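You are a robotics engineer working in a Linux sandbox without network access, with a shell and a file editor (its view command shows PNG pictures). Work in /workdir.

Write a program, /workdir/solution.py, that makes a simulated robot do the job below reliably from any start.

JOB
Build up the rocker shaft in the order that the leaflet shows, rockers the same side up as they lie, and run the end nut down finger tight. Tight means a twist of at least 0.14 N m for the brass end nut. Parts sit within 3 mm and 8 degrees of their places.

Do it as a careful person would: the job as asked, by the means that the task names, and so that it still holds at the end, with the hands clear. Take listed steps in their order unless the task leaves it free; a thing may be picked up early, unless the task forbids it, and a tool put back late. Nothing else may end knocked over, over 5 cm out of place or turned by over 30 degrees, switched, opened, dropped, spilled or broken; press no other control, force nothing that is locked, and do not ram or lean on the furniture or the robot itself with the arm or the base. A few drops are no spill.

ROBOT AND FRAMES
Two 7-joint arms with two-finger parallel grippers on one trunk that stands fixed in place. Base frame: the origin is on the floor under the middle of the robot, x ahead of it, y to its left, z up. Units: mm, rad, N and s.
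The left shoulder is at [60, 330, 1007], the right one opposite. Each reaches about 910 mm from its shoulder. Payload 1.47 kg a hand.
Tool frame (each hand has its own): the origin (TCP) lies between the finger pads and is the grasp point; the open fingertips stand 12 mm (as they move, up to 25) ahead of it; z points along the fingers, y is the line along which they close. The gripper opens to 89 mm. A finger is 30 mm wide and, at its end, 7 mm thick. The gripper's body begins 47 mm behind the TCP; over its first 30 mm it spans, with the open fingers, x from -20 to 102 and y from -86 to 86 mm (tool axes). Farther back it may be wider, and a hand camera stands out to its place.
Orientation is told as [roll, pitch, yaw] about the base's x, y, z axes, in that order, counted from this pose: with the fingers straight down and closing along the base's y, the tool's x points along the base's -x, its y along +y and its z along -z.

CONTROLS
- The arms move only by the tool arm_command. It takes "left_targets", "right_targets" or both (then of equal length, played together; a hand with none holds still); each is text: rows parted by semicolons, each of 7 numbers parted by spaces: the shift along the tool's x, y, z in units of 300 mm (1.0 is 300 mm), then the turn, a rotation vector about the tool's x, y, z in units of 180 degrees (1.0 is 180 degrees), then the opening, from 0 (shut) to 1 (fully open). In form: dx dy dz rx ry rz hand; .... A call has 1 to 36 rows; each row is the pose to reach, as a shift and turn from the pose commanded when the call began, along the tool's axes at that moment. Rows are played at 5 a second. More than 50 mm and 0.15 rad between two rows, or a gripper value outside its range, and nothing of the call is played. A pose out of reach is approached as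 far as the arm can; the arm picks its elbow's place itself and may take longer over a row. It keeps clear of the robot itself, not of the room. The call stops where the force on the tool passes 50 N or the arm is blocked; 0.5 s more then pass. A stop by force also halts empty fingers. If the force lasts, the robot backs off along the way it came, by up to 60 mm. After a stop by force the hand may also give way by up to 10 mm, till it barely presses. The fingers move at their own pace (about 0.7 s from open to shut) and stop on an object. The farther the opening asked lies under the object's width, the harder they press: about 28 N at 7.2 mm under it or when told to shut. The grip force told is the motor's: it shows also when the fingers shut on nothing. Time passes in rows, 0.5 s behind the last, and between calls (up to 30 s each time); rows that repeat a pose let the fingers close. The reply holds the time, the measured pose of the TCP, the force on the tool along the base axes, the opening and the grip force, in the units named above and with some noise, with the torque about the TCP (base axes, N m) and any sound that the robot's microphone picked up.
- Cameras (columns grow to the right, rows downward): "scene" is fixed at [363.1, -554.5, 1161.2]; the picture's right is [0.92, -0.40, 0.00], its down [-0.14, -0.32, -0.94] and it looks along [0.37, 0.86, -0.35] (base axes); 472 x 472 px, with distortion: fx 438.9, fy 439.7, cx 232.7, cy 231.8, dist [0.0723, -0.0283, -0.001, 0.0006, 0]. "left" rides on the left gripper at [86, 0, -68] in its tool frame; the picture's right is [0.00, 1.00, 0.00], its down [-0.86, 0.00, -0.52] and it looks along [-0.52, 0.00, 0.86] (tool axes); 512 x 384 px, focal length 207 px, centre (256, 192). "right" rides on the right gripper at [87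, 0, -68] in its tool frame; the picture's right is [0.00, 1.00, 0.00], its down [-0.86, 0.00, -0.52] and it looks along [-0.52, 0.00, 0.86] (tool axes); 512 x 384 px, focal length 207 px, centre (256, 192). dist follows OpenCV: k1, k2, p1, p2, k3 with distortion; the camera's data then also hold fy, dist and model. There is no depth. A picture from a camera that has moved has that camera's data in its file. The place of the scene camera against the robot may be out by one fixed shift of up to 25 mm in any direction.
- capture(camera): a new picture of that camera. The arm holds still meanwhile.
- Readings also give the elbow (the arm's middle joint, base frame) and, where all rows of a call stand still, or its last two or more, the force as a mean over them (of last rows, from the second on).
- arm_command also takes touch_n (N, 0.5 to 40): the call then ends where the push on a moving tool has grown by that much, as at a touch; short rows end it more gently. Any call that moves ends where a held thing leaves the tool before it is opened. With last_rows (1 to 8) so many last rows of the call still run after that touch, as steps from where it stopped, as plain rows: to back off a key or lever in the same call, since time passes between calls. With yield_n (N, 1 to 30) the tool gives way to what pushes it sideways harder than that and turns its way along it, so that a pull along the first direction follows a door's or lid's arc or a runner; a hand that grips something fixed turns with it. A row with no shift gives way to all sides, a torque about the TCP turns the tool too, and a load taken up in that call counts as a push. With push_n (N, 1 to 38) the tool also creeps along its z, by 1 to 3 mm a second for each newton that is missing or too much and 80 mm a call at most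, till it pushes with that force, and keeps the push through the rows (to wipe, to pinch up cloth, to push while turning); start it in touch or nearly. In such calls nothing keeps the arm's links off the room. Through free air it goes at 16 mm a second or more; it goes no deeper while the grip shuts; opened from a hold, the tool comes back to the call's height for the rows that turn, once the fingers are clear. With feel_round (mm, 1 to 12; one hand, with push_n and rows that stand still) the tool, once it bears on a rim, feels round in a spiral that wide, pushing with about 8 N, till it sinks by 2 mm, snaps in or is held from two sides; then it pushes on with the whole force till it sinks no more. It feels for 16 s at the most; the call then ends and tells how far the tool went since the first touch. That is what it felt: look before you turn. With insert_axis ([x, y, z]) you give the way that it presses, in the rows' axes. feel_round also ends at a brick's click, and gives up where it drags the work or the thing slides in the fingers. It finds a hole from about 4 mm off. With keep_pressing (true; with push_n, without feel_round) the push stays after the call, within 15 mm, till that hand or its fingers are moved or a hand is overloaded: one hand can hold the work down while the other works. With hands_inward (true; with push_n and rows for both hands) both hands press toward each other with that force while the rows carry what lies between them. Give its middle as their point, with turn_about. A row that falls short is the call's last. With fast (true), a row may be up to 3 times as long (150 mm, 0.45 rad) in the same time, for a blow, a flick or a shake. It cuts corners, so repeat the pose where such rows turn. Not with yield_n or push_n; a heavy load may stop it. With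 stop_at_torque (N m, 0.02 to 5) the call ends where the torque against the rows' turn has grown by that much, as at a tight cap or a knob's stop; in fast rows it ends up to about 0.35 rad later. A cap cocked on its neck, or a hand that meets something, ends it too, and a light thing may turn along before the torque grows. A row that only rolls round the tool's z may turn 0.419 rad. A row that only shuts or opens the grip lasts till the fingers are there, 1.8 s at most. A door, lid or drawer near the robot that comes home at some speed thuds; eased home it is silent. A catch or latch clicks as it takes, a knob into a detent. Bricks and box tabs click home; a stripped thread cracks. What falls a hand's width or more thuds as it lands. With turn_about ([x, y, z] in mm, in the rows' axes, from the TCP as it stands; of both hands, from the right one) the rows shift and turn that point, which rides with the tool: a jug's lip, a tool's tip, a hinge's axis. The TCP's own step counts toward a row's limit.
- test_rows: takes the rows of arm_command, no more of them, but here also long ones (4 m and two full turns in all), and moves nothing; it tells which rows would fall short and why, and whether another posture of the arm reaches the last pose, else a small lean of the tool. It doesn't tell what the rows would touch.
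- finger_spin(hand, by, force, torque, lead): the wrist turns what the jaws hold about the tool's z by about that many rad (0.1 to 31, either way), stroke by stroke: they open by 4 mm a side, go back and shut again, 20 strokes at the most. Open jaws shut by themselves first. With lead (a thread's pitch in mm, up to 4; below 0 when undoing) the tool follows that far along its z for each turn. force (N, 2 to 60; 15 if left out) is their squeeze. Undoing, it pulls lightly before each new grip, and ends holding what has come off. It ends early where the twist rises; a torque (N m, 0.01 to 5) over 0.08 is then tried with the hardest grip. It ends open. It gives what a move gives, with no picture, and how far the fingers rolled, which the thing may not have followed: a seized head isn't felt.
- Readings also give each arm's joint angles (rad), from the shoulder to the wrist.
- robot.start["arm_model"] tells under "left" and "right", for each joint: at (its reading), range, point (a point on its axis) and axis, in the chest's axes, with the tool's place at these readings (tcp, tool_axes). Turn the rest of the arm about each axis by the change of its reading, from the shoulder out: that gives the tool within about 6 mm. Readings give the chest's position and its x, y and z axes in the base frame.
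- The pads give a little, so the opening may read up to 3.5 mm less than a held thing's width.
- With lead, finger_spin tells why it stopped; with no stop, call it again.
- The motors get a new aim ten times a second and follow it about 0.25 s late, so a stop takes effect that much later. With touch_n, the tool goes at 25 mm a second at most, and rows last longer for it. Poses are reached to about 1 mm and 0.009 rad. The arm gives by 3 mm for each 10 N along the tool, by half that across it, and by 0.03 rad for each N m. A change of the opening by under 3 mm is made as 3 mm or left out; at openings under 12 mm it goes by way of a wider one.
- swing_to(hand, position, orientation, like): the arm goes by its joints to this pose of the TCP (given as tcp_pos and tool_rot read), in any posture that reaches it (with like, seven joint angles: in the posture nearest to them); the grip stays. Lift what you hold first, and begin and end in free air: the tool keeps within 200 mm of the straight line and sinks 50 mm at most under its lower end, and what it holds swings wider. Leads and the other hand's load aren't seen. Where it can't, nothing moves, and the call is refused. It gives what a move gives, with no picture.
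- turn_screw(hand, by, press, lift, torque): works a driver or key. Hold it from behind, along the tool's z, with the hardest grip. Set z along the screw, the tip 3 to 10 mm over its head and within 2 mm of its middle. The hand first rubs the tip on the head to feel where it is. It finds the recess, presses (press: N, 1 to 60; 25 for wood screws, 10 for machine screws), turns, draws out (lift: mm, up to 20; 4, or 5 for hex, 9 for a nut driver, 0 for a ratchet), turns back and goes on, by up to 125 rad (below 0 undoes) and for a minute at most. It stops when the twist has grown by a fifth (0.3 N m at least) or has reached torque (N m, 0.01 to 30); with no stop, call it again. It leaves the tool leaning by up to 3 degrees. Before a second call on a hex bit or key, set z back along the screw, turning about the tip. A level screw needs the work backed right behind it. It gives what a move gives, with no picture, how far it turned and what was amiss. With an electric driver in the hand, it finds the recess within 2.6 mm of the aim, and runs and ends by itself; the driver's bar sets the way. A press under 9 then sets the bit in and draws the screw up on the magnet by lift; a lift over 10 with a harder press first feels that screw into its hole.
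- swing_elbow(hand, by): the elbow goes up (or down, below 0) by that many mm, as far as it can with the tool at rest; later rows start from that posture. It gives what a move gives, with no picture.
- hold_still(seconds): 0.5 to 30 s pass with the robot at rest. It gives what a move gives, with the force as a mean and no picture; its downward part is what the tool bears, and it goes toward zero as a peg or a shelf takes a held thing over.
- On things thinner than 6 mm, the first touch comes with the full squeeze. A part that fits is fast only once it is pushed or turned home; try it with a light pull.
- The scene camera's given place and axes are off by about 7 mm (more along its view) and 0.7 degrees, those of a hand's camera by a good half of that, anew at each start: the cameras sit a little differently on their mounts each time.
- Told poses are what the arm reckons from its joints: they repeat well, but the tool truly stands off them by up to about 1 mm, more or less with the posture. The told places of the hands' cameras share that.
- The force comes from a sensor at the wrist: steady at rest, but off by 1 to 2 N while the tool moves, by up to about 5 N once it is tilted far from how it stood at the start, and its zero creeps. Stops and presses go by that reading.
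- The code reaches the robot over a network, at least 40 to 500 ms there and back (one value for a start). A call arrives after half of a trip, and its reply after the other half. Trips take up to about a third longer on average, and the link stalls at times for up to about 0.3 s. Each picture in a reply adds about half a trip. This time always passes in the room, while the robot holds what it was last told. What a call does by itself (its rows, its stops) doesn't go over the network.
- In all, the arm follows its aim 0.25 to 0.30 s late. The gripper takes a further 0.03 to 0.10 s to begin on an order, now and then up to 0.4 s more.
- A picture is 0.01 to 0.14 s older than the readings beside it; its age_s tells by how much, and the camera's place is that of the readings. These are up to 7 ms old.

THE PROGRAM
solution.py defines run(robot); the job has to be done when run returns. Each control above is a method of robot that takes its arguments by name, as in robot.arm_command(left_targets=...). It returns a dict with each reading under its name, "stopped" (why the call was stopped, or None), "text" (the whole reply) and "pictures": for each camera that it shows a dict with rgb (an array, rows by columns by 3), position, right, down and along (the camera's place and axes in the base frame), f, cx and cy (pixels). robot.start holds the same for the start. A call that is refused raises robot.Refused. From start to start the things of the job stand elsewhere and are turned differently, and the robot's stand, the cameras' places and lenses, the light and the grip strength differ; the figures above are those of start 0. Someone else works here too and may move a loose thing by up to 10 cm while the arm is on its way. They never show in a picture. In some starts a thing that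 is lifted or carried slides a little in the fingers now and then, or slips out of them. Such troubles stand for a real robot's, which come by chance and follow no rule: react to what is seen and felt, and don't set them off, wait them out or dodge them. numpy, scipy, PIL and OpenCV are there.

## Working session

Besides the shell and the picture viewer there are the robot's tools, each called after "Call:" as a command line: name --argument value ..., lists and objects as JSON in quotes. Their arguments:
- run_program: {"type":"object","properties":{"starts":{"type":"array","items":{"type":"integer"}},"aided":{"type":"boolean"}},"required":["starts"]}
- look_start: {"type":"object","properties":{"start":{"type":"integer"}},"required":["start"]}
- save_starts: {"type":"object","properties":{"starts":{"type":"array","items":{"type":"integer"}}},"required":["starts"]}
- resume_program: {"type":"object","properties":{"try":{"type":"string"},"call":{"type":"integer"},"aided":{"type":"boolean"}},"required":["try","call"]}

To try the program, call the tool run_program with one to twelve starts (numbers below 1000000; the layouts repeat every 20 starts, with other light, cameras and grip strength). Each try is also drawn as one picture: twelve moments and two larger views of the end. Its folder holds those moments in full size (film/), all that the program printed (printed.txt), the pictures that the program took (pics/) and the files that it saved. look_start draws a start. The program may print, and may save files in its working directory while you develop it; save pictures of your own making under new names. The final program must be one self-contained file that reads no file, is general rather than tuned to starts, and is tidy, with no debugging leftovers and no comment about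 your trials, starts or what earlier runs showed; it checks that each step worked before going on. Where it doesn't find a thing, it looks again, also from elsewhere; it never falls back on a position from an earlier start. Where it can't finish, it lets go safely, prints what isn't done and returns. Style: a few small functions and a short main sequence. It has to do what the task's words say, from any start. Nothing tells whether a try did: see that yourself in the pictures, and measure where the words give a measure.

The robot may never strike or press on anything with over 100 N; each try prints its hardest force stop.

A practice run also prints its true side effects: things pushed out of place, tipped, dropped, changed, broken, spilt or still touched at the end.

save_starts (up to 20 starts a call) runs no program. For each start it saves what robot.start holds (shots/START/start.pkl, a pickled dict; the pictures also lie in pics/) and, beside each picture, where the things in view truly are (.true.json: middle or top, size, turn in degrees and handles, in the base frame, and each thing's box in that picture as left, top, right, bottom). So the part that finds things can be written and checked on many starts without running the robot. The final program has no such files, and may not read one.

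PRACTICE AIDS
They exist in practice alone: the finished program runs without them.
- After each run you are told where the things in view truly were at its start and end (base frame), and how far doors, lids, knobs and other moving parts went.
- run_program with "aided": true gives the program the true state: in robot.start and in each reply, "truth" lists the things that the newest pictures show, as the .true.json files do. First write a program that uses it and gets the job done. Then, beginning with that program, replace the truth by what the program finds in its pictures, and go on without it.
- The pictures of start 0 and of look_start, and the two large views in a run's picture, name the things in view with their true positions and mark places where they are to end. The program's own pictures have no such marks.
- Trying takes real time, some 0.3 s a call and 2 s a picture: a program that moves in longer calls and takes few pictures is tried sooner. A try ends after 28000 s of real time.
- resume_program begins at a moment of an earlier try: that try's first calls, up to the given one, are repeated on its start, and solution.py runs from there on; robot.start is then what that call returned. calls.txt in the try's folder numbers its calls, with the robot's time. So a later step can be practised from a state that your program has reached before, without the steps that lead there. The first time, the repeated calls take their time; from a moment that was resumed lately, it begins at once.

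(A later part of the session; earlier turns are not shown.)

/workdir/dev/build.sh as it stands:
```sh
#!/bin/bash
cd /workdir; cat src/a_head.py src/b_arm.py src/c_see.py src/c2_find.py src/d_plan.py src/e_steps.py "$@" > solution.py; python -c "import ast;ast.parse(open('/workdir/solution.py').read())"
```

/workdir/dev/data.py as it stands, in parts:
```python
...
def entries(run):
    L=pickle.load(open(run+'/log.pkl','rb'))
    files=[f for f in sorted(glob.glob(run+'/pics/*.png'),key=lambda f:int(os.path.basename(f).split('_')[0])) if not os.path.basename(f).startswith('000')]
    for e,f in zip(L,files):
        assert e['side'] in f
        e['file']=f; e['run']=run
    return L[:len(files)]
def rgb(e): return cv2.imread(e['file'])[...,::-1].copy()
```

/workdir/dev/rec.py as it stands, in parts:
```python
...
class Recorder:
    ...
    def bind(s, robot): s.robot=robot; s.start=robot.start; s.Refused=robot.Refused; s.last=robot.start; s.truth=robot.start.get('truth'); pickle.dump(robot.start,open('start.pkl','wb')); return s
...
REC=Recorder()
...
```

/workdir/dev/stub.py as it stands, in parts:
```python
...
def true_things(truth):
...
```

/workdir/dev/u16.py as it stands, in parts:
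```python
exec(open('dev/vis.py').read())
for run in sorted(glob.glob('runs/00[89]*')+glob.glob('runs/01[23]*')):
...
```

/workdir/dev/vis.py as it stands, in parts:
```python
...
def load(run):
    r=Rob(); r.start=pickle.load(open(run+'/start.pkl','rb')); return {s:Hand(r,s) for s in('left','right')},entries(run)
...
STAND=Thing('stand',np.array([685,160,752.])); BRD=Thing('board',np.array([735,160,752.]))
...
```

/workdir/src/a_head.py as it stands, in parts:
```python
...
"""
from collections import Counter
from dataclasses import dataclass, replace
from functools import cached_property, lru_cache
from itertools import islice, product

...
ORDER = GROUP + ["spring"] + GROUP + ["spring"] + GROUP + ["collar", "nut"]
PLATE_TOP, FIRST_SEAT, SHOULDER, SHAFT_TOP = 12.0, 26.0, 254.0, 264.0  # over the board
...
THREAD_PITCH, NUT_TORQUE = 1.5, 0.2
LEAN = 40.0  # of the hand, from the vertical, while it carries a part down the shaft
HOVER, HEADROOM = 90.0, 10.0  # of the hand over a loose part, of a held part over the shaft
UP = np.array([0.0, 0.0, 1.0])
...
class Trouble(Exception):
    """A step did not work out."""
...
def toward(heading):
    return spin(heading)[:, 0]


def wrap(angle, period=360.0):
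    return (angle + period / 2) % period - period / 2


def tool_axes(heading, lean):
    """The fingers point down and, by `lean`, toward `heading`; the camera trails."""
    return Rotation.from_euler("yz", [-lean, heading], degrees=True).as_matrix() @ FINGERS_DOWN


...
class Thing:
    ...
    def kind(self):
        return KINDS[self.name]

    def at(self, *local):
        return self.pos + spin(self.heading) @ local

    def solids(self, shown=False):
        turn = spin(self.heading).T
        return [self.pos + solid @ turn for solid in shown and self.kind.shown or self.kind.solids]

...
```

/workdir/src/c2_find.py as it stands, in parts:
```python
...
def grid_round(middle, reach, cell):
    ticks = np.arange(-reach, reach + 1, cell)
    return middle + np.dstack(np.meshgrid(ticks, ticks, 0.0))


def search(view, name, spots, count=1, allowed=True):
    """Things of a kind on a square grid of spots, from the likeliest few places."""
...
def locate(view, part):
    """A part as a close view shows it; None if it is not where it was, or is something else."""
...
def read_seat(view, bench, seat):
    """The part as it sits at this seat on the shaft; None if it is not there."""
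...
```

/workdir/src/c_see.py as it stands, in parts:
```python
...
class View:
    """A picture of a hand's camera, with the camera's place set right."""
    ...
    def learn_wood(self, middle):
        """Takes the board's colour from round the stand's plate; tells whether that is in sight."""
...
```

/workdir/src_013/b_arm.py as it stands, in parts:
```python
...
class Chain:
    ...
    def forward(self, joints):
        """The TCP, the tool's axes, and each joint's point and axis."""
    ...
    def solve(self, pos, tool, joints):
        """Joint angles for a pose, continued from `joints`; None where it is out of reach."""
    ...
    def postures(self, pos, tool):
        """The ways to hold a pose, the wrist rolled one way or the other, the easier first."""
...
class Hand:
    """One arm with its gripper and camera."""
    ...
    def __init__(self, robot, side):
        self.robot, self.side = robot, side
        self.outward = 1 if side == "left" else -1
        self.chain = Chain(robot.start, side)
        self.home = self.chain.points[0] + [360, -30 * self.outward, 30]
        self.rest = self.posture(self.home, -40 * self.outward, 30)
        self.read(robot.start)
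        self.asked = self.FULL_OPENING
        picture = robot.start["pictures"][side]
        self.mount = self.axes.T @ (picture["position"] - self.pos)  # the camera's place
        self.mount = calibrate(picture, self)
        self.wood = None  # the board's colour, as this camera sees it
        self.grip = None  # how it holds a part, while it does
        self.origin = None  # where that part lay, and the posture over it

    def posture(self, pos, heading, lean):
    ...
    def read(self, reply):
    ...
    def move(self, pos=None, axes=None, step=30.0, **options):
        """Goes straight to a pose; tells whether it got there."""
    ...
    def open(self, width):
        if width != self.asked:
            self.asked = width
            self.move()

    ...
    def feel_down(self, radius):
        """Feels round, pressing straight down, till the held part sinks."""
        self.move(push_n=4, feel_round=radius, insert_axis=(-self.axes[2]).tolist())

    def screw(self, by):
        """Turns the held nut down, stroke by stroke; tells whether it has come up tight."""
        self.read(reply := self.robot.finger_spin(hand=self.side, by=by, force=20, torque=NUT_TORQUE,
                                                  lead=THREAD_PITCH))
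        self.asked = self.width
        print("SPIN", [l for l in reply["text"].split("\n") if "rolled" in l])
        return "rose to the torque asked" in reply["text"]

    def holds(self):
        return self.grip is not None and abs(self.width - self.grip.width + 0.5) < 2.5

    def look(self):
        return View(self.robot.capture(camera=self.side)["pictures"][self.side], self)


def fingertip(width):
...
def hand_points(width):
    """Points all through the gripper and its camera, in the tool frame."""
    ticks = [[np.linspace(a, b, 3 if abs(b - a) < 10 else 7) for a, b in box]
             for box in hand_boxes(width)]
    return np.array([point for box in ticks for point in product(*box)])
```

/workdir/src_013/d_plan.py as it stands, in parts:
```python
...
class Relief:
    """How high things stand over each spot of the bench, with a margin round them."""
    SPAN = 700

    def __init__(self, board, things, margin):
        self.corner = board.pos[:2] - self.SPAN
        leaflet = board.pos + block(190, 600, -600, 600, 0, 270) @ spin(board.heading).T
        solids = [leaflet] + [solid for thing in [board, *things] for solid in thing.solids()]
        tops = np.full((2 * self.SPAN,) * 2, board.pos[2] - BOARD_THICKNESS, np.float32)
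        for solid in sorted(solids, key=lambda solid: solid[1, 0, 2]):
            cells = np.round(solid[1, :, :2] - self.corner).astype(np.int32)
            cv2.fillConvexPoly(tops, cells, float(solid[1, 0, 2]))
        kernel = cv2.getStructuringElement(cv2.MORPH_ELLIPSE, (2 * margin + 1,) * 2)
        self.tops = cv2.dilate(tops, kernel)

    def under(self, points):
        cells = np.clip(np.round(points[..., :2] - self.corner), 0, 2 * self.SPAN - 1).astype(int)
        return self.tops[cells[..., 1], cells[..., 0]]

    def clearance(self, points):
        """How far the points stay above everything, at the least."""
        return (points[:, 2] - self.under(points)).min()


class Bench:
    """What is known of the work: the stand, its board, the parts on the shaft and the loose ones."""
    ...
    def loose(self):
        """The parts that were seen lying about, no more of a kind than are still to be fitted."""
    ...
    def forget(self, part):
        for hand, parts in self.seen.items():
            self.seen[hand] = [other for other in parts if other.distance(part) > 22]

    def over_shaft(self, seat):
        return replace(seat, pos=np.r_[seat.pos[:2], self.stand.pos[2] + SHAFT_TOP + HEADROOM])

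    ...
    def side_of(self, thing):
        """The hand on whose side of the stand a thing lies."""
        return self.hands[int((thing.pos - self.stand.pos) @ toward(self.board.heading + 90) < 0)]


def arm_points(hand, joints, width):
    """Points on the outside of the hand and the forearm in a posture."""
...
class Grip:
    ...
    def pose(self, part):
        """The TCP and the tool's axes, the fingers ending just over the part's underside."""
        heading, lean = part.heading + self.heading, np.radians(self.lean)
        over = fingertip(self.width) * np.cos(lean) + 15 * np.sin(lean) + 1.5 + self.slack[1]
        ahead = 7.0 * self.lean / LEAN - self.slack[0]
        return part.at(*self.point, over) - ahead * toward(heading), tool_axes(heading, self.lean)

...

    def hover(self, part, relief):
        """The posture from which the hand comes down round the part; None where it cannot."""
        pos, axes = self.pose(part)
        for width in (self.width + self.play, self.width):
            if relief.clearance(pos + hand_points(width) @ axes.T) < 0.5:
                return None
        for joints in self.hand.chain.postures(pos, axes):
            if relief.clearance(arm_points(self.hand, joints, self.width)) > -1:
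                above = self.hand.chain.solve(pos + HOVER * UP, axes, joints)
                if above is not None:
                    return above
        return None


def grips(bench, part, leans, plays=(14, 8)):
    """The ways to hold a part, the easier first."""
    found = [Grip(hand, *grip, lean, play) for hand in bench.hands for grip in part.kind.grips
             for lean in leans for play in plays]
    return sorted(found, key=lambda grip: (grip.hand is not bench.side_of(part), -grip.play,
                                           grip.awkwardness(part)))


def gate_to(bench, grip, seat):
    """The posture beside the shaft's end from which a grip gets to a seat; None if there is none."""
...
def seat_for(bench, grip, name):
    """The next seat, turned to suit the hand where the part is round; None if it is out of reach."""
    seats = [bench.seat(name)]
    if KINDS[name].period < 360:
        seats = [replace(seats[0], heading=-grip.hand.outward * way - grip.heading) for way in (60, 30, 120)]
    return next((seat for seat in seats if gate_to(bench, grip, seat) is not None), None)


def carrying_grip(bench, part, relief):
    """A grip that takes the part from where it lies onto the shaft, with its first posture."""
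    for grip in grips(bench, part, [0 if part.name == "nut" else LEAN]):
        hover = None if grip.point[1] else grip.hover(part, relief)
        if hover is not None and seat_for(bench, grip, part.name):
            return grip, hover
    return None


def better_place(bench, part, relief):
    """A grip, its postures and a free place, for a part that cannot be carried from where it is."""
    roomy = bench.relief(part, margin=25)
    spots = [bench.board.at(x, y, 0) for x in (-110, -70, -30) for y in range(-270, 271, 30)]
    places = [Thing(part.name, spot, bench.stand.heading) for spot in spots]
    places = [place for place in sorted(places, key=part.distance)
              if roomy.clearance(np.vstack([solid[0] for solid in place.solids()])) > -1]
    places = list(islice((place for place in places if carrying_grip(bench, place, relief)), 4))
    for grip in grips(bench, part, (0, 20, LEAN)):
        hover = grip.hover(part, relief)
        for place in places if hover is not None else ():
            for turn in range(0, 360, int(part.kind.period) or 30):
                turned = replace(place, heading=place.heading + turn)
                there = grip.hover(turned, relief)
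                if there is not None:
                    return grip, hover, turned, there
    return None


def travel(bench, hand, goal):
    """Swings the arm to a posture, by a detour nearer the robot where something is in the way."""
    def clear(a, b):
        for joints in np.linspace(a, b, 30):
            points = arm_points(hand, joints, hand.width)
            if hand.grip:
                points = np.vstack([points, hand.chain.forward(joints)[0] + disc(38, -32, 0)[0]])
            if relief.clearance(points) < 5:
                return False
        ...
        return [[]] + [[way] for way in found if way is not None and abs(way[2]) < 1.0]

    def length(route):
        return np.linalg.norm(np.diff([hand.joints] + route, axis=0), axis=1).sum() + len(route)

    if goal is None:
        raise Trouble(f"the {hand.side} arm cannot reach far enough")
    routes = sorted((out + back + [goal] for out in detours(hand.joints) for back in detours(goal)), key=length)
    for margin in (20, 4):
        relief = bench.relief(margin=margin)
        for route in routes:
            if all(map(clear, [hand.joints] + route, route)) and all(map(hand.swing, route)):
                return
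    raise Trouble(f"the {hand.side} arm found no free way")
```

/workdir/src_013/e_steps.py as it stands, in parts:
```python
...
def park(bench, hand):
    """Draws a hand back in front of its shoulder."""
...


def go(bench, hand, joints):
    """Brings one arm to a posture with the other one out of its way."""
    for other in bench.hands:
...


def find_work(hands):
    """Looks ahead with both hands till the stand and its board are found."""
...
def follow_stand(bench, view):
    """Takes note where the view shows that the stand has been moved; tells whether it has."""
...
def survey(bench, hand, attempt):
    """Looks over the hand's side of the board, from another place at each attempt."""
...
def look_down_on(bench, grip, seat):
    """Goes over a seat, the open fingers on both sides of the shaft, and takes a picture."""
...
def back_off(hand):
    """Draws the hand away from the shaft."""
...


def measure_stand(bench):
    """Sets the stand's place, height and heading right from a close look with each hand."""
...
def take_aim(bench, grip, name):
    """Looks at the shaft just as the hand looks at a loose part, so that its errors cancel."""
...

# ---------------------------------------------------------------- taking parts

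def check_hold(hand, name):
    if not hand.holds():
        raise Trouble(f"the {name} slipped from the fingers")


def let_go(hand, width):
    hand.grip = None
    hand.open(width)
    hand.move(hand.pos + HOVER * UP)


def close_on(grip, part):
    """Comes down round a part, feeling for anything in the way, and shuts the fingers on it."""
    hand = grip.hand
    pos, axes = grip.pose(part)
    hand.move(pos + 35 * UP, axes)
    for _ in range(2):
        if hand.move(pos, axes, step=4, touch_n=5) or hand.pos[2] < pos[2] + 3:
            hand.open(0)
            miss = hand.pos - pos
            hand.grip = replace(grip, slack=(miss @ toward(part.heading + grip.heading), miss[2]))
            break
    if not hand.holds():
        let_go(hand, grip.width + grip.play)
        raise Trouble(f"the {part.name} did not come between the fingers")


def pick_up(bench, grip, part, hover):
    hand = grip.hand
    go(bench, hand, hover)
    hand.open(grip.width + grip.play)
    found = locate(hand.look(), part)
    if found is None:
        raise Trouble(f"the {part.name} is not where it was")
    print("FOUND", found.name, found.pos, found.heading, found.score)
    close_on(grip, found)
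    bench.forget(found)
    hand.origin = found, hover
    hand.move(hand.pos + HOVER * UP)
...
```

```bash
cd /workdir; python - <<'EOF'
def sub(fn,a,b):
    s=open(fn).read(); assert s.count(a)==1,(fn,a,s.count(a)); open(fn,'w').write(s.replace(a,b))
def between(fn,a,b,new):
    s=open(fn).read(); i=s.index(a); j=s.index(b,i) if b else len(s); open(fn,'w').write(s[:i]+new+s[j:])
f='src/b_arm.py'
sub(f,'''        self.grip = None  # how it holds a part, while it does
        self.origin = None  # where that part lay, and the posture over it
''','''        self.grip = None  # how it holds a part, while it does
        self.load = None  # that part, as it lay
''')
between(f,'    def screw(self','    def look(self','''    def screw(self, by):
        """Turns the held nut stroke by stroke; tells how far, and whether it has come up tight."""
        reply = self.read(self.robot.finger_spin(hand=self.side, by=by, force=20, torque=NUT_TORQUE,
                                                 lead=THREAD_PITCH))
        self.asked = self.width
        return reply["fingers rolled"], "rose to the torque asked" in (self.stopped or "")

    def holds(self):
        return self.grip is not None and abs(self.width - self.grip.width + 0.5) < 2.5

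    def check_hold(self):
        if self.grip and not self.holds():
            raise Trouble(f"the {self.load.name} slipped from the fingers")

''')
f='src/d_plan.py'
between(f,'    def hover(self','def grips(','''    def hover(self, part, relief, like):
        """The posture from which the hand comes down round the part; None where it cannot."""
        pos, axes = self.pose(part)
        for width in (self.width + self.play, self.width):
            if relief.clearance(pos + hand_points(width) @ axes.T) < 0.5:
                return None
        for joints in sorted(self.hand.chain.postures(pos, axes), key=lambda it: abs(it - like).max()):
            if relief.clearance(arm_points(self.hand, joints, self.width)) > -1:
                above = self.hand.chain.solve(pos + HOVER * UP, axes, joints)
                if above is not None:
                    return above
        return None


''')
between(f,'def carrying_grip(','def travel(','''def carrying_grip(bench, part, relief):
    """A grip that takes the part from where it lies onto the shaft, and its posture over the part."""
    for grip in grips(bench, part, [0 if part.name == "nut" else LEAN]):
        if not grip.point[1] and grip.hover(part, relief, grip.hand.rest) is not None:
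            seat = seat_for(bench, grip, part.name)
            if seat:
                return grip, grip.hover(part, relief, gate_to(bench, grip, seat))
    return None


def free_place(bench, grip, part, like):
    """A clear place to which a grip can bring a part, and its posture there; None if there is none."""
    relief, roomy = bench.relief(part), bench.relief(part, margin=25)
    spots = [bench.board.at(x, y, 0) for x in (-105, -70, -35) for y in range(-270, 271, 30)]
    spots.sort(key=lambda spot: np.linalg.norm(spot - part.pos))
    for turn, spot in product((0, 30, -30, 60, -60, 90, -90), spots):
        place = Thing(part.name, spot, bench.stand.heading + turn)
        if roomy.clearance(np.vstack([solid[0] for solid in place.solids()])) > -1:
            hover = grip.hover(place, relief, like)
            if hover is not None and carrying_grip(bench, place, relief):
                return place, hover
    return None


def shifting_grip(bench, part, relief):
    """A grip that can move a part from an awkward place to a better one, and its posture over it."""
    for grip in grips(bench, part, (0, 20, LEAN)):
        hover = grip.hover(part, relief, grip.hand.rest)
        if hover is not None and free_place(bench, grip, part, hover):
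            return grip, hover
    return None


''')
sub(f,'''            if all(map(clear, [hand.joints] + route, route)) and all(map(hand.swing, route)):
                return
''','''            arrived = all(map(clear, [hand.joints] + route, route)) and all(map(hand.swing, route))
            hand.check_hold()
            if arrived:
                return
''')
sub('src/a_head.py','from itertools import islice, product','from itertools import product')
f='src/e_steps.py'
between(f,'# ---------------------------------------------------------------- taking parts',None,'''# ---------------------------------------------------------------- taking parts

def let_go(hand, width):
    hand.grip = None
    hand.open(width)
    hand.move(hand.pos + HOVER * UP)


def close_on(grip, part):
    """Comes down round a part, feeling for anything in the way; tells whether it is held then."""
    hand = grip.hand
    pos, axes = grip.pose(part)
    hand.open(grip.width + grip.play)
    hand.move(pos + 35 * UP, axes)
    for _ in range(2):
        if hand.move(pos, axes, step=4, touch_n=5) or hand.pos[2] < pos[2] + 3:
            hand.open(0)
            miss = hand.pos - pos
            hand.grip = replace(grip, slack=(miss @ toward(part.heading + grip.heading), miss[2]))
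            hand.load = part
            break
    if not hand.holds():
        let_go(hand, grip.width + grip.play)
    return hand.holds()


def pick_up(bench, part, grip, hover):
    hand = grip.hand
    go(bench, hand, hover)
    hand.open(grip.width + grip.play)
    found = locate(hand.look(), part)
    if found is None:
        raise Trouble(f"the {part.name} is not where it was")
    print("FOUND", found.name, found.pos, found.heading, found.score)
    if not close_on(grip, found):
        raise Trouble(f"the {part.name} did not come between the fingers")
    bench.forget(found)
    hand.move(hand.pos + HOVER * UP)
    hand.check_hold()


def lay_down(bench, hand):
    """Sets the held part down on a clear place of the board."""
    grip = hand.grip
    plan = free_place(bench, grip, hand.load, hand.joints)
    place, hover = plan or (hand.load, grip.hover(hand.load, bench.relief(), hand.joints))
    travel(bench, hand, hover)
    pos, axes = grip.pose(place)
    hand.move(pos + 30 * UP, axes)
    hand.move(pos - 3 * UP, axes, step=3, touch_n=4)
    let_go(hand, grip.width + grip.play)
    bench.seen[bench.side_of(place)].append(place)


def empty_hands(bench):
    for hand in bench.hands:
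        with suppress(Trouble):
            if hand.holds():
                lay_down(bench, hand)
        if hand.grip and not hand.holds():
            hand.grip = None
            hand.open(45)


def fetch(bench, name, attempt):
    """Picks up a part of this kind, ready for the shaft; returns the hand that holds it."""
    def candidates():
        return sorted((part for part in bench.loose() if part.name == name), key=lambda part: part.pos[0])

    sides = {bench.side_of(part) for part in candidates()}
    for hand in bench.hands:
        if hand in sides or not sides or attempt > 1:
            survey(bench, hand, attempt)
    for part in candidates():
        if plan := carrying_grip(bench, part, bench.relief(part)):
            grip = plan[0]
            if (grip.hand, grip.lean) not in bench.aims:
                take_aim(bench, grip, name)
            pick_up(bench, part, *plan)
            return grip.hand
    for part in candidates():
        if plan := shifting_grip(bench, part, bench.relief(part)):
            pick_up(bench, part, *plan)
            raise Trouble(f"the {name} has to be laid elsewhere first")
    raise Trouble(f"no {name} was found within reach")


# ---------------------------------------------------------------- fitting parts

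def bring_over_shaft(bench, hand):
    """Holds the part just over the shaft's end; returns its seat as this hand sees it."""
    grip = replace(hand.grip, slack=(0, 0))
    seat = seat_for(bench, grip, hand.load.name)
    travel(bench, hand, seat and gate_to(bench, grip, seat))
    if follow_stand(bench, hand.look()):
        raise Trouble("the stand has been moved")
    seat = replace(seat, pos=seat.pos + bench.aims[hand, grip.lean])
    hand.move(*hand.grip.pose(bench.over_shaft(seat)))
    return seat


def slide_on(bench, hand, seat):
    """Feels the held part onto the shaft and carries it down; tells whether it got to its seat."""
    def level():
        return hand.pos[2] - low[2] + bottom

    def sink(to, **options):
        hand.move(np.r_[aim, low[2] + to - bottom], axes, **options)

    low, axes = hand.grip.pose(seat)
    aim, bottom = low[:2], seat.pos[2] - bench.stand.pos[2]
    for radius in (4, 6, 8):
        if hand.holds() and level() > SHOULDER - 6:
            sink(max(bottom, SHOULDER - 16), step=2.5, touch_n=3)
        if hand.holds() and level() > SHOULDER - 6:
            hand.feel_down(radius)
            aim = hand.pos[:2]
    for _ in range(3):
        if hand.holds() and bottom + 1.5 < level() <= SHOULDER - 6:
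            sink(bottom + 0.5, step=6, touch_n=8)
    return level() < min(bottom + 8, SHOULDER - 9)


def lift_off(bench, hand, seat):
    """Draws the held part back up and off the shaft; tells whether it came."""
    pos, axes = hand.grip.pose(bench.over_shaft(seat))
    for _ in range(3):
        if hand.holds() and hand.move(np.r_[hand.pos[:2], pos[2] + 8], axes, step=6, touch_n=8):
            back_off(hand)
            return True
    return False


def inspect(bench, grip, seat):
    """Lets go at the seat and looks down on it; returns the part as it sits there, if it does."""
    hand = grip.hand
    hand.grip = None
    hand.open(grip.width + 14)
    pos, axes = grip.pose(seat)
    if hand.pos[2] > pos[2] + HOVER:
        hand.move(pos + HOVER * UP, axes, step=6, touch_n=6)
    else:
        hand.move(np.r_[hand.pos[:2], pos[2] + HOVER], axes)
    part = read_seat(hand.look(), bench, seat)
    back_off(hand)
    if part:
        print("SEATED", part.name, part.pos - seat.pos, part.heading - seat.heading, part.score)
    return part


def misturn(bench, part):
    return wrap(bench.stand.heading - part.heading) if part.kind.period else 0.0


def straighten(bench, part):
    """Takes the top part by its hub and turns it toward its heading; returns it as it sits then."""
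    turned = replace(part, heading=part.heading + np.clip(misturn(bench, part), -40, 40))
    for grip in grips(bench, part, [LEAN], [14]):
        if not grip.point[1] and all(gate_to(bench, grip, seat) is not None for seat in (part, turned)):
            part = read_seat(look_down_on(bench, grip, part), bench, part) or part
            turned = replace(part, heading=part.heading + np.clip(misturn(bench, part), -40, 40))
            if close_on(grip, part):
                pos, axes = grip.hand.grip.pose(turned)
                grip.hand.move(pos + 0.5 * UP, axes)
            return inspect(bench, grip, turned) or part
    return part


def fit_part(bench, hand):
    """Puts the held part on the shaft, turned as the leaflet shows."""
    grip, name = hand.grip, hand.load.name
    seat = bring_over_shaft(bench, hand)
    seated = slide_on(bench, hand, seat)
    if not seated and lift_off(bench, hand, seat):
        del bench.aims[hand, LEAN]
        raise Trouble(f"the {name} did not go down the shaft")
    part = inspect(bench, grip, seat)
    if part:
        bench.aims[hand, LEAN] += (part.pos - seat.pos) / 2
    elif not seated:
        raise Trouble(f"the {name} fell beside the shaft")
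    for _ in range(8):
        if part and abs(misturn(bench, part)) > 4.5:
            part = straighten(bench, part)


def run_down(hand, seat):
    """Sets the held nut on the thread and turns it down; tells whether it has come up tight."""
    low, axes = hand.grip.pose(seat)
    hand.move(low + 4 * UP, axes, step=1.5, touch_n=3)
    rise = hand.pos[2] - low[2]
    print("TOUCH", hand.pos - low)
    for _ in range(8):
        if hand.width < hand.grip.width - 3:
            break
        rolled, tight = hand.screw(10)
        rise -= THREAD_PITCH * rolled / (2 * np.pi)
        print("SPIN rolled", rolled, tight, rise, hand.pos - low, hand.width)
        if tight:
            return rise < 4
        hand.move(low + max(rise, 0.5) * UP)
    return False


def fit_nut(bench, hand):
    """Runs the held nut down finger tight."""
    grip = hand.grip
    seat = bring_over_shaft(bench, hand)
    if not run_down(hand, seat):
        hand.open(0)
        if lift_off(bench, hand, seat):
            raise Trouble("the nut did not take the thread")
        inspect(bench, grip, seat)
        raise Trouble("the nut is not tight")
    if not inspect(bench, grip, seat):
        raise Trouble("the nut is not on the shaft")


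def add_part(bench, name):
    """Fetches the next part and fits it, trying anew where that goes wrong."""
    for attempt in range(10):
        try:
            (fit_nut if name == "nut" else fit_part)(bench, fetch(bench, name, attempt))
            bench.fitted.append(name)
            return
        except Trouble as trouble:
            print(f"{trouble}; trying again")
            empty_hands(bench)
    raise Trouble(f"the {name} could not be fitted")


def run(robot):
    hands = [Hand(robot, side) for side in ("left", "right")]
    bench = find_work(hands)
    measure_stand(bench)
    for name in ORDER:
        add_part(bench, name)
    for hand in hands:
        park(bench, hand)
''')
sub('src/a_head.py','from collections import Counter\n','from collections import Counter\nfrom contextlib import suppress\n')
EOF
cat > dev/res.py <<'EOF'
# ---- resume bootstrap
def boot(robot, run, fitted):
    real=robot.start; first=pickle.load(open('/workdir/runs/'+run+'/start.pkl','rb'))
    REC.bind(robot); REC.start=first
    hands=[Hand(REC,s) for s in('left','right')]
    L=pickle.load(open('/workdir/runs/'+run+'/log.pkl','rb'))
    from PIL import Image
    import glob
    stand=Thing('stand',np.array([685,160,751.5])); board=Thing('board',np.array([735,156,751.5]))
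    pics=sorted(glob.glob('/workdir/runs/'+run+'/pics/*.png'))
    print([p[-16:] for p in pics[:6]],[(e['n'],e['side']) for e in L[:3]], sorted(real))
    for h in hands:
        e=[e for e in L if e['side']==h.side][0]; h.read(e['read'])
        fn=[p for p in pics if h.side in p and not p.split('/')[-1].startswith('000')][0]
        View(dict(e['pic'],rgb=np.array(Image.open(fn).convert('RGB'))),h).learn_wood(stand.pos)
        h.read(real); h.asked=h.width
    b=Bench(hands,stand,board); b.fitted=ORDER[:fitted]
    return b,hands
EOF
cat dev/data.py; grep -n "#3[012][0-9] " runs/013_start14/printed.txt | cut -c1-150 | sed -n 8,30p; sed -n 296,316p runs/013_start14/calls.txt | tr '\n' ';'
```

```text
import pickle,glob,numpy as np,cv2,os
def entries(run):
    L=pickle.load(open(run+'/log.pkl','rb'))
    files=[f for f in sorted(glob.glob(run+'/pics/*.png'),key=lambda f:int(os.path.basename(f).split('_')[0])) if not os.path.basename(f).startswith('000')]
    for e,f in zip(L,files):
        assert e['side'] in f
        e['file']=f; e['run']=run
    return L[:len(files)]
def rgb(e): return cv2.imread(e['file'])[...,::-1].copy()
334:   #307 t529 persist>fit_nut>fetch>survey>open r arm_c p[660.7, -80.0, 999.0] w88.8 F[0.5, -0.2, 0.2] q[0.4, 0.6, -0.0, 1.1, 0.1, 1.4, 1.9]  
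335:   #308 persist>fit_nut>fetch>survey picture
336:   #309 t534 ist>fit_nut>fetch>take_aim>look_down_on>go>park>travel>swing r swing p[419.7, -300.5, 1037.1] w88.8 F[0.5, -0.2, 0.1] q[-0.1, -0.7, 0
337:   #310 t536 persist>fit_nut>fetch>take_aim>look_down_on>go>travel>swing l swing p[579.8, 189.3, 1052.1] w43.6 F[0.1, 0.2, 0.1] q[0.3, 0.2, -0.0, 
338:   #311 t537 persist>fit_nut>fetch>take_aim>look_down_on>open l arm_c p[579.8, 189.4, 1052.2] w46.4 F[0.0, 0.0, 0.0] q[0.3, 0.2, -0.0, 1.5, 0.0, 1
339:   #312 t539 persist>fit_nut>fetch>take_aim>look_down_on l arm_c p[663.0, 167.2, 1106.3] w46.4 F[0.0, 0.0, 0.0] q[0.3, 0.8, -0.0, 0.4, 0.0, 1.9, 2
340:   #313 persist>fit_nut>fetch>take_aim>look_down_on picture
341:   #314 t541 persist>fit_nut>fetch>take_aim>back_off l arm_c p[612.5, 253.5, 1105.8] w46.4 F[0.0, 0.1, 0.0] q[0.2, 0.3, -0.1, 1.2, 0.0, 1.6, 2.2] 
343:   #315 t542 persist>fit_nut>fetch>pick_up>go>travel>swing l swing p[604.2, 47.1, 1051.0] w46.4 F[0.4, -0.1, -0.3] q[0.5, 0.5, -0.1, 1.1, 0.0, 1.5
344:   #316 t543 persist>fit_nut>fetch>pick_up>go>travel>swing l swing p[644.7, 46.8, 868.3] w46.4 F[0.0, -0.3, 0.5] q[0.5, 0.7, -0.1, 1.3, 0.1, 1.1, 
345:   #317 t544 persist>fit_nut>fetch>pick_up>open l arm_c p[644.9, 46.9, 867.8] w39.6 F[-0.1, -0.1, 0.4] q[0.5, 0.7, -0.1, 1.3, 0.1, 1.1, 2.5]  
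346:   #318 persist>fit_nut>fetch>pick_up picture
348:   #319 t546 persist>fit_nut>fetch>pick_up>close_on l arm_c p[645.7, 45.7, 812.4] w39.6 F[0.0, 0.3, -0.1] q[0.5, 0.8, -0.1, 1.3, 0.1, 1.0, 2.5]  
349:   #320 t548 persist>fit_nut>fetch>pick_up>close_on l arm_c p[645.7, 45.5, 777.3] w39.6 F[-0.1, 0.1, 0.3] q[0.5, 0.8, -0.1, 1.4, 0.1, 0.9, 2.5]  
350:   #321 t549 persist>fit_nut>fetch>pick_up>close_on>open l arm_c p[645.8, 45.4, 777.6] w25.9 F[-0.1, 0.1, 0.5] q[0.5, 0.8, -0.1, 1.4, 0.1, 0.9, 2.
351:   #322 t551 persist>fit_nut>fetch>pick_up l arm_c p[646.4, 45.4, 868.1] w25.9 F[0.1, 0.3, -0.2] q[0.5, 0.7, -0.1, 1.3, 0.1, 1.1, 2.5]  
352:   #323 t552 persist>fit_nut>bring_over_shaft>travel>swing l swing p[606.3, 44.2, 1050.9] w25.9 F[-0.1, 0.1, -0.2] q[0.5, 0.5, -0.1, 1.1, 0.1, 1.5
353:   #324 t554 persist>fit_nut>bring_over_shaft>travel>swing l swing p[579.8, 188.7, 1051.5] w25.9 F[0.1, -0.1, -0.2] q[0.3, 0.2, -0.1, 1.5, 0.0, 1.
354:   #325 persist>fit_nut>bring_over_shaft picture
355:   #326 t557 persist>fit_nut>bring_over_shaft l arm_c p[685.0, 161.1, 1052.0] w25.9 F[0.2, 0.1, -0.5] q[0.3, 0.8, -0.1, 0.7, 0.0, 1.7, 2.3]  
356:   #327 t559 persist>fit_nut l arm_c p[685.2, 160.9, 1042.1] w25.9 F[0.0, 0.1, -0.4] q[0.3, 0.7, -0.1, 0.8, 0.0, 1.6, 2.3] stopped in row 9 (left 
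358:   #328 t623 persist>fit_nut>screw l finge p[685.5, 160.5, 1035.5] w39.1 F[0.3, 0.3, 0.2] q[0.1, 0.7, 0.4, 0.8, -0.2, 1.6, -1.8]  
361:   #329 t683 persist>fit_nut>screw l finge p[685.0, 160.1, 1031.9] w39.1 F[0.2, 0.0, 0.1] q[0.0, 0.7, 0.5, 0.9, -0.3, 1.6, -2.7]  
296 529.4 s capture;297 533.7 s swing_to;298 536.0 s swing_to;299 537.4 s arm_command;300 539.1 s arm_command;301 539.2 s capture;302 540.7 s arm_command;303 542.1 s swing_to;304 543.4 s swing_to;305 544.4 s arm_command;306 544.5 s capture;307 545.8 s arm_command;308 548.2 s arm_command;309 549.2 s arm_command;310 550.6 s arm_command;311 552.1 s swing_to;312 554.3 s swing_to;313 554.3 s capture;314 556.6 s arm_command;315 559.0 s arm_command;316 622.6 s finger_spin;
```

```bash
cd /workdir; cat > dev/res.py <<'EOF'
# ---- resume bootstrap
exec(open('/workdir/dev/data.py').read())
def boot(robot, run, fitted):
    real=robot.start; run='/workdir/runs/'+run
    REC.bind(robot); REC.start=pickle.load(open(run+'/start.pkl','rb'))
    hands=[Hand(REC,s) for s in('left','right')]
    L=entries(run)
    stand=Thing('stand',np.array([685,160,751.5])); board=Thing('board',np.array([735,156,751.5]))
    if 'left_tcp_pos' not in real or 'right_tcp_pos' not in real: real=robot.hold_still(seconds=0.5)
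    for h in hands:
        e=[e for e in L if e['side']==h.side][0]; h.read(e['read'])
        View(dict(e['pic'],rgb=rgb(e)),h).learn_wood(stand.pos)
        h.read(real); h.asked=h.width
    REC.last=real
    b=Bench(hands,stand,board); b.fitted=ORDER[:fitted]
    return b,hands
def truth(tag,zmin=990):
    print('TRUTH',tag,[(t['name'][:9],t['centre'],t['yaw'],t['tilt']) for t in REC.truth if t['centre'][2]>zmin and 'leaf' not in t['name']])
def run(robot):
    try: experiment(robot)
    except Exception: traceback.print_exc(file=sys.stdout)
    print('end t',REC.last['t'],' '*2500)
EOF
cat > dev/x1.py <<'EOF'
def experiment(robot):
    b,H=boot(robot,'013_start14',12); h=H[0]
    b.aims[h,0]=np.array([0.,0.8,0])
    nut=Thing('nut',np.array([645,45,751.5]),-30.)
    nut=search(h.look(),'nut',grid_round(nut.pos,60,2))[0]
    grip,hover=carrying_grip(b,nut,b.relief())
    g=replace(grip,lean=15); close_on(g,nut)
    h.grip=replace(h.grip,lean=0); h.move(h.pos+HOVER*UP)
    try: fit_nut(b,h)
    except Trouble as t: print('TROUBLE',t)
    truth('end')
EOF
dev/build.sh dev/rec.py dev/res.py dev/x1.py
```

```text
(no output)
```

Call:
resume_program --try "013_start14" --call 305 --aided true

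```text
start 14: the program ran to its end; ended at 553 s after 6 calls; force stops 0; side effects: wk nut is still touched; picture: runs/014_start14/film.png
truly, at the start (base frame, mm): black exhaust rocker middle [692.0, 405.0, 760.0], turned -82.0 degrees; alloy pedestal middle [700.0, 304.0, 762.0], turned -86.0 degrees; blue inlet rocker middle [767.0, -110.0, 760.0], turned -85.0 degrees; yellow spacer spring middle [620.0, -20.0, 767.0], turned -90.0 degrees; black exhaust rocker middle [621.0, 410.0, 760.0], turned -96.0 degrees; alloy pedestal middle [780.0, 311.0, 762.0], turned -95.0 degrees; blue inlet rocker middle [691.0, -105.0, 760.0], turned -98.0 degrees; yellow spacer spring middle [690.0, -20.0, 767.0], turned -90.0 degrees; black exhaust rocker middle [766.0, 410.0, 760.0], turned -94.0 degrees; alloy pedestal middle [620.0, 305.0, 762.0], turned -90.0 degrees; blue inlet rocker middle [622.0, -110.0, 760.0], turned -86.0 degrees; bronze thrust collar middle [765.0, -10.0, 757.0], turned -90.0 degrees; brass end nut middle [645.0, 45.0, 758.0], turned -90.0 degrees
truly, at the end (base frame, mm): black exhaust rocker middle [686.0, 155.0, 868.0], turned -96.0 degrees; alloy pedestal middle [676.0, 159.0, 804.0], turned -89.0 degrees; blue inlet rocker middle [687.0, 155.0, 986.0], turned -90.0 degrees; yellow spacer spring middle [685.0, 160.0, 845.0], turned -90.0 degrees; black exhaust rocker middle [687.0, 155.0, 786.0], turned -91.0 degrees; alloy pedestal middle [676.0, 159.0, 968.0], turned -90.0 degrees; blue inlet rocker middle [687.0, 155.0, 904.0], turned -91.0 degrees; yellow spacer spring middle [685.0, 160.0, 927.0], turned -90.0 degrees; black exhaust rocker middle [687.0, 155.0, 950.0], turned -92.0 degrees; alloy pedestal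 middle [676.0, 160.0, 886.0], turned -90.0 degrees; blue inlet rocker middle [687.0, 155.0, 822.0], turned -90.0 degrees; bronze thrust collar middle [685.0, 160.0, 999.0], turned -90.0 degrees; brass end nut middle [645.0, 45.0, 848.0], turned -91.0 degrees; rocker shaft stand middle [685.0, 160.0, 884.0], turned -90.0 degrees; rocker job board middle [735.0, 160.0, 752.0], turned -90.0 degrees; rocker shaft leaflet middle [999.0, 180.0, 873.0], turned -90.0 degrees
```

```bash
cd /workdir; cut -c1-220 runs/014_start14/printed.txt | head -30
```

```text
   #1 experiment picture
   #2 t547 experiment>close_on>open l arm_c p[644.4, 47.4, 867.6] w39.6 F[0.0, 0.1, 0.1] q[0.5, 0.7, -0.1, 1.3, 0.1, 1.1, 2.5]  
   #3 t548 experiment>close_on l arm_c p[644.4, 47.1, 817.1] w39.6 F[0.3, -0.5, 0.1] q[0.4, 0.6, 0.0, 1.7, 0.3, 0.7, 2.3]  
   #4 t550 experiment>close_on l arm_c p[644.1, 47.5, 781.7] w39.6 F[0.6, -0.3, 0.0] q[0.4, 0.7, 0.0, 1.7, 0.3, 0.6, 2.3]  
   #5 t552 experiment>close_on>open l arm_c p[643.9, 47.5, 781.6] w25.9 F[0.3, -0.4, 0.1] q[0.4, 0.7, 0.0, 1.7, 0.3, 0.6, 2.3]  
   #6 t553 experiment l arm_c p[644.0, 47.5, 870.9] w25.9 F[0.8, -0.2, -0.9] q[0.4, 0.6, -0.0, 1.6, 0.2, 0.8, 2.3]  
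TROUBLE the left arm found no free way
TRUTH end [('bronze th', [685.0, 160.0, 999.0], -90.0, 0)]
end t 553.0                                                                                                                                                                                                                 
```

```bash
cd /workdir; cat > dev/u18.py <<'EOF'
exec(open('dev/vis.py').read())
hands,L=load('runs/013_start14'); H=[hands['left'],hands['right']]
b=Bench(H,STAND,BRD); b.fitted=ORDER[:12]; h=H[0]
nut=Thing('nut',np.array([645,45,751.5]),-30.)
for hd in (0,30):
    g,hover=carrying_grip(b,replace(nut,heading=hd),b.relief()); print(g.hand.side,g.heading,hover)
s=seat_for(b,g,'nut'); goal=gate_to(b,g,s); print(goal)
q=np.array([0.4, 0.6, -0.0, 1.6, 0.2, 0.8, 2.3]); q=h.chain.solve(np.array([644,47.5,871]),tool_axes(-30,15),q); print(q)
for m in (20,4):
    r=b.relief(margin=m); pts=arm_points(h,q,26); c=pts[:,2]-r.under(pts); print(m,c.min(),pts[c.argmin()],c.argmin(),len(pts))
EOF
python dev/u18.py
```

```text
left -60 [ 0.53  0.72 -0.12  1.3   0.08  1.13  2.5 ]
left 0 [ 0.39  0.72  0.1   1.3  -0.07  1.13 -2.13]
[ 0.31  0.2  -0.05  1.54  0.01  1.39  2.35]
[ 0.63  0.53 -0.21  1.69  0.2   0.67  2.93]
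20 -92.36966896296144 [665.26 109.91 898.63] 881 6710
4 90.7662097248899 [627.08  34.21 842.77] 293 6710
```

```bash
cd /workdir; python - <<'EOF'
def sub(fn,a,b):
    s=open(fn).read(); assert s.count(a)==1,(fn,a,s.count(a)); open(fn,'w').write(s.replace(a,b))
f='src/d_plan.py'
sub(f,'''    """How high things stand over each spot of the bench, with a margin round them."""''','''    """How high things stand over each spot of the bench, with a margin that is wider for tall ones."""''')
sub(f,'''        kernel = cv2.getStructuringElement(cv2.MORPH_ELLIPSE, (2 * margin + 1,) * 2)
        self.tops = cv2.dilate(tops, kernel)
''','''        narrow, wide = (cv2.getStructuringElement(cv2.MORPH_ELLIPSE, (2 * by + 1,) * 2)
                        for by in (margin, margin + 5))
        tall = np.where(tops > board.pos[2] + 35, tops, tops.min())
        self.tops = np.maximum(cv2.dilate(tops, narrow), cv2.dilate(tall, wide))
''')
sub(f,'for margin in (20, 4):','for margin in (15, 2):')
EOF
cat > dev/u19.py <<'EOF'
# offline planning over the whole job with the standard layout
exec(open('dev/vis.py').read())
hands,L=load('runs/013_start14'); H=[hands['left'],hands['right']]
b=Bench(H,STAND,BRD)
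T=[t for t in true_things(pickle.load(open('runs/013_start14/start.pkl','rb'))['truth']) if t.name!='stand']
for t in T: b.seen[b.side_of(t)].append(replace(t,score=1))
for h in H:
    h.joints=h.rest; h.width=89
    def sw(q,h=h):
        print(h.chain.forward(q)[0].round(),'q7 %.1f'%q[6],end=' '); h.joints=q; return True
    h.swing=sw; h.check_hold=lambda:None
for name in ORDER:
    t0=time.time()
    for p in sorted((p for p in b.loose() if p.name==name),key=lambda p:p.pos[0]):
        plan=carrying_grip(b,p,b.relief(p))
        if plan: break
    g,hover=plan; h=g.hand; print(name[:5],h.side[0],g.heading,g.play,end=': '); h.grip=None; travel(b,h,hover); b.forget(p); h.grip=g; h.width=g.width; print('|',end=' ')
    travel(b,h,gate_to(b,g,seat_for(b,g,name))); b.fitted.append(name); print('%.1fs'%(time.time()-t0))
EOF
python dev/u19.py
cat > dev/x1.py <<'EOF'
def experiment(robot):
    b,H=boot(robot,'013_start14',12); h=H[0]
    b.aims[h,0]=np.array([0.,0.8,0])
    nut=Thing('nut',np.array([645,45,751.5]),-30.)
    nut=search(h.look(),'nut',grid_round(nut.pos,60,2))[0]
    grip,hover=carrying_grip(b,nut,b.relief())
    g=replace(grip,lean=15); close_on(g,nut)
    h.grip=replace(h.grip,lean=0); h.move(h.pos+HOVER*UP,grip.pose(nut)[1])
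    try: fit_nut(b,h)
    except Trouble as t: print('TROUBLE',t)
    truth('end')
EOF
dev/build.sh dev/rec.py dev/res.py dev/x1.py
```

```text
black l -68 14: [619. 422. 872.] q7 1.1 | [ 641.  268. 1056.] q7 1.6 0.7s
pedes l -90 14: [620. 312. 871.] q7 1.0 | [ 675.  277. 1055.] q7 1.4 0.8s
blue  r 68 14: [ 618. -112.  872.] q7 1.3 | [ 641.   52. 1056.] q7 2.1 0.8s
sprin r 60 14: [617. -26. 872.] q7 1.6 | [ 627.   59. 1056.] q7 2.3 0.7s
black l -68 14: [687. 416. 872.] q7 1.3 | [ 641.  268. 1056.] q7 1.6 0.8s
pedes l -90 14: [700. 311. 871.] q7 1.2 | [ 675.  277. 1055.] q7 1.4 0.8s
blue  r 68 14: [ 687. -106.  872.] q7 1.6 | [ 641.   52. 1056.] q7 2.1 0.8s
sprin r 60 14: [687. -26. 872.] q7 1.8 | [ 627.   59. 1056.] q7 2.3 0.7s
black l -68 14: [763. 422. 872.] q7 1.4 | [ 641.  268. 1056.] q7 1.6 0.7s
pedes l 0 14: [782. 311. 872.] q7 -2.9 | [ 484.  399. 1117.] q7 -2.4 [ 568.  160. 1056.] q7 -2.4 0.8s
blue  r 68 14: [ 764. -112.  872.] q7 1.6 | [ 641.   52. 1056.] q7 2.1 0.8s
colla r 60 14: [762. -16. 872.] q7 1.9 | [ 627.   59. 1056.] q7 2.3 0.8s
nut l -60 14: [ 605.   45. 1052.] q7 2.6 [645.  45. 869.] q7 2.5 | [ 605.   45. 1052.] q7 2.6 [ 579.  189. 1053.] q7 2.4 1.5s
```

Call:
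resume_program --try "013_start14" --call 305 --aided true

```text
start 14: the program ran to its end; ended at 587 s after 17 calls; force stops 0; side effects: none; picture: runs/015_start14/film.png
truly, at the start (base frame, mm): black exhaust rocker middle [692.0, 405.0, 760.0], turned -82.0 degrees; alloy pedestal middle [700.0, 304.0, 762.0], turned -86.0 degrees; blue inlet rocker middle [767.0, -110.0, 760.0], turned -85.0 degrees; yellow spacer spring middle [620.0, -20.0, 767.0], turned -90.0 degrees; black exhaust rocker middle [621.0, 410.0, 760.0], turned -96.0 degrees; alloy pedestal middle [780.0, 311.0, 762.0], turned -95.0 degrees; blue inlet rocker middle [691.0, -105.0, 760.0], turned -98.0 degrees; yellow spacer spring middle [690.0, -20.0, 767.0], turned -90.0 degrees; black exhaust rocker middle [766.0, 410.0, 760.0], turned -94.0 degrees; alloy pedestal middle [620.0, 305.0, 762.0], turned -90.0 degrees; blue inlet rocker middle [622.0, -110.0, 760.0], turned -86.0 degrees; bronze thrust collar middle [765.0, -10.0, 757.0], turned -90.0 degrees; brass end nut middle [645.0, 45.0, 758.0], turned -90.0 degrees
truly, at the end (base frame, mm): black exhaust rocker middle [686.0, 155.0, 868.0], turned -96.0 degrees; alloy pedestal middle [676.0, 159.0, 804.0], turned -89.0 degrees; blue inlet rocker middle [687.0, 155.0, 986.0], turned -90.0 degrees; yellow spacer spring middle [685.0, 160.0, 845.0], turned -90.0 degrees; black exhaust rocker middle [687.0, 155.0, 786.0], turned -92.0 degrees; alloy pedestal middle [676.0, 159.0, 968.0], turned -90.0 degrees; blue inlet rocker middle [687.0, 155.0, 904.0], turned -91.0 degrees; yellow spacer spring middle [685.0, 160.0, 927.0], turned -90.0 degrees; black exhaust rocker middle [687.0, 155.0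, 950.0], turned -92.0 degrees; alloy pedestal middle [676.0, 160.0, 886.0], turned -91.0 degrees; blue inlet rocker middle [687.0, 155.0, 822.0], turned -90.0 degrees; bronze thrust collar middle [685.0, 160.0, 999.0], turned -90.0 degrees; brass end nut middle [705.0, 198.0, 770.0], turned 40.0 degrees; rocker shaft stand middle [685.0, 160.0, 884.0], turned -90.0 degrees; rocker job board middle [735.0, 160.0, 752.0], turned -90.0 degrees; rocker shaft leaflet middle [999.0, 180.0, 873.0], turned -90.0 degrees
```

```bash
cd /workdir; cut -c1-290 runs/015_start14/printed.txt | sed -n 9,30p
```

```text
   #9 experiment>fit_nut>bring_over_shaft picture
   #10 t558 experiment>fit_nut>bring_over_shaft l arm_c p[685.6, 160.1, 1054.2] w25.9 F[0.1, 0.1, 0.4] q[0.3, 0.8, -0.1, 0.7, 0.0, 1.7, 2.3]  
   #11 t560 experiment>fit_nut>run_down l arm_c p[685.7, 160.0, 1047.4] w25.9 F[0.1, -0.2, 1.1] q[0.3, 0.8, -0.1, 0.7, 0.0, 1.7, 2.3] stopped in row 7 (left hand): the force on the tool changed by as much as was asked; the commanded pose now lies on the row's line, as far along as the tool
TOUCH [ 0.40604527 -0.29085546 14.7236165 ]
   #12 t582 experiment>fit_nut>run_down>screw l finge p[686.8, 160.9, 1049.4] w0.0 F[0.0, 0.2, 0.4] q[0.2, 0.8, 0.1, 0.7, -0.1, 1.7, 0.3] the grip shut on nothing ['heard: thud']
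SPIN rolled 5.236 False 13.473613575978709 [ 1.50604527  0.60914454 16.7236165 ] 0.0
   #13 t583 experiment>fit_nut>run_down l arm_c p[685.3, 160.1, 1045.8] w0.0 F[0.1, 0.0, 0.3] q[0.2, 0.8, 0.1, 0.7, -0.1, 1.7, 0.3]  
   #14 t584 experiment>fit_nut>inspect>open l arm_c p[685.3, 160.2, 1045.8] w40.0 F[0.0, 0.0, 0.4] q[0.2, 0.8, 0.1, 0.7, -0.1, 1.7, 0.3]  
   #15 t586 experiment>fit_nut>inspect l arm_c p[684.0, 160.7, 1070.5] w40.0 F[0.2, 0.2, 0.2] q[0.3, 0.9, 0.0, 0.4, -0.0, 1.8, 1.0]  
   #16 experiment>fit_nut>inspect picture
   #17 t587 experiment>fit_nut>inspect>back_off l arm_c p[685.2, 163.9, 1070.1] w40.0 F[0.1, 0.1, 0.3] q[0.2, 0.9, 0.0, 0.4, -0.0, 1.8, 1.0]  
TROUBLE the nut is not tight
TRUTH end [('bronze th', [685.0, 160.0, 999.0], -90.0, 0)]
end t 586.9                                                                                                                                                                                                                                                                                       
```

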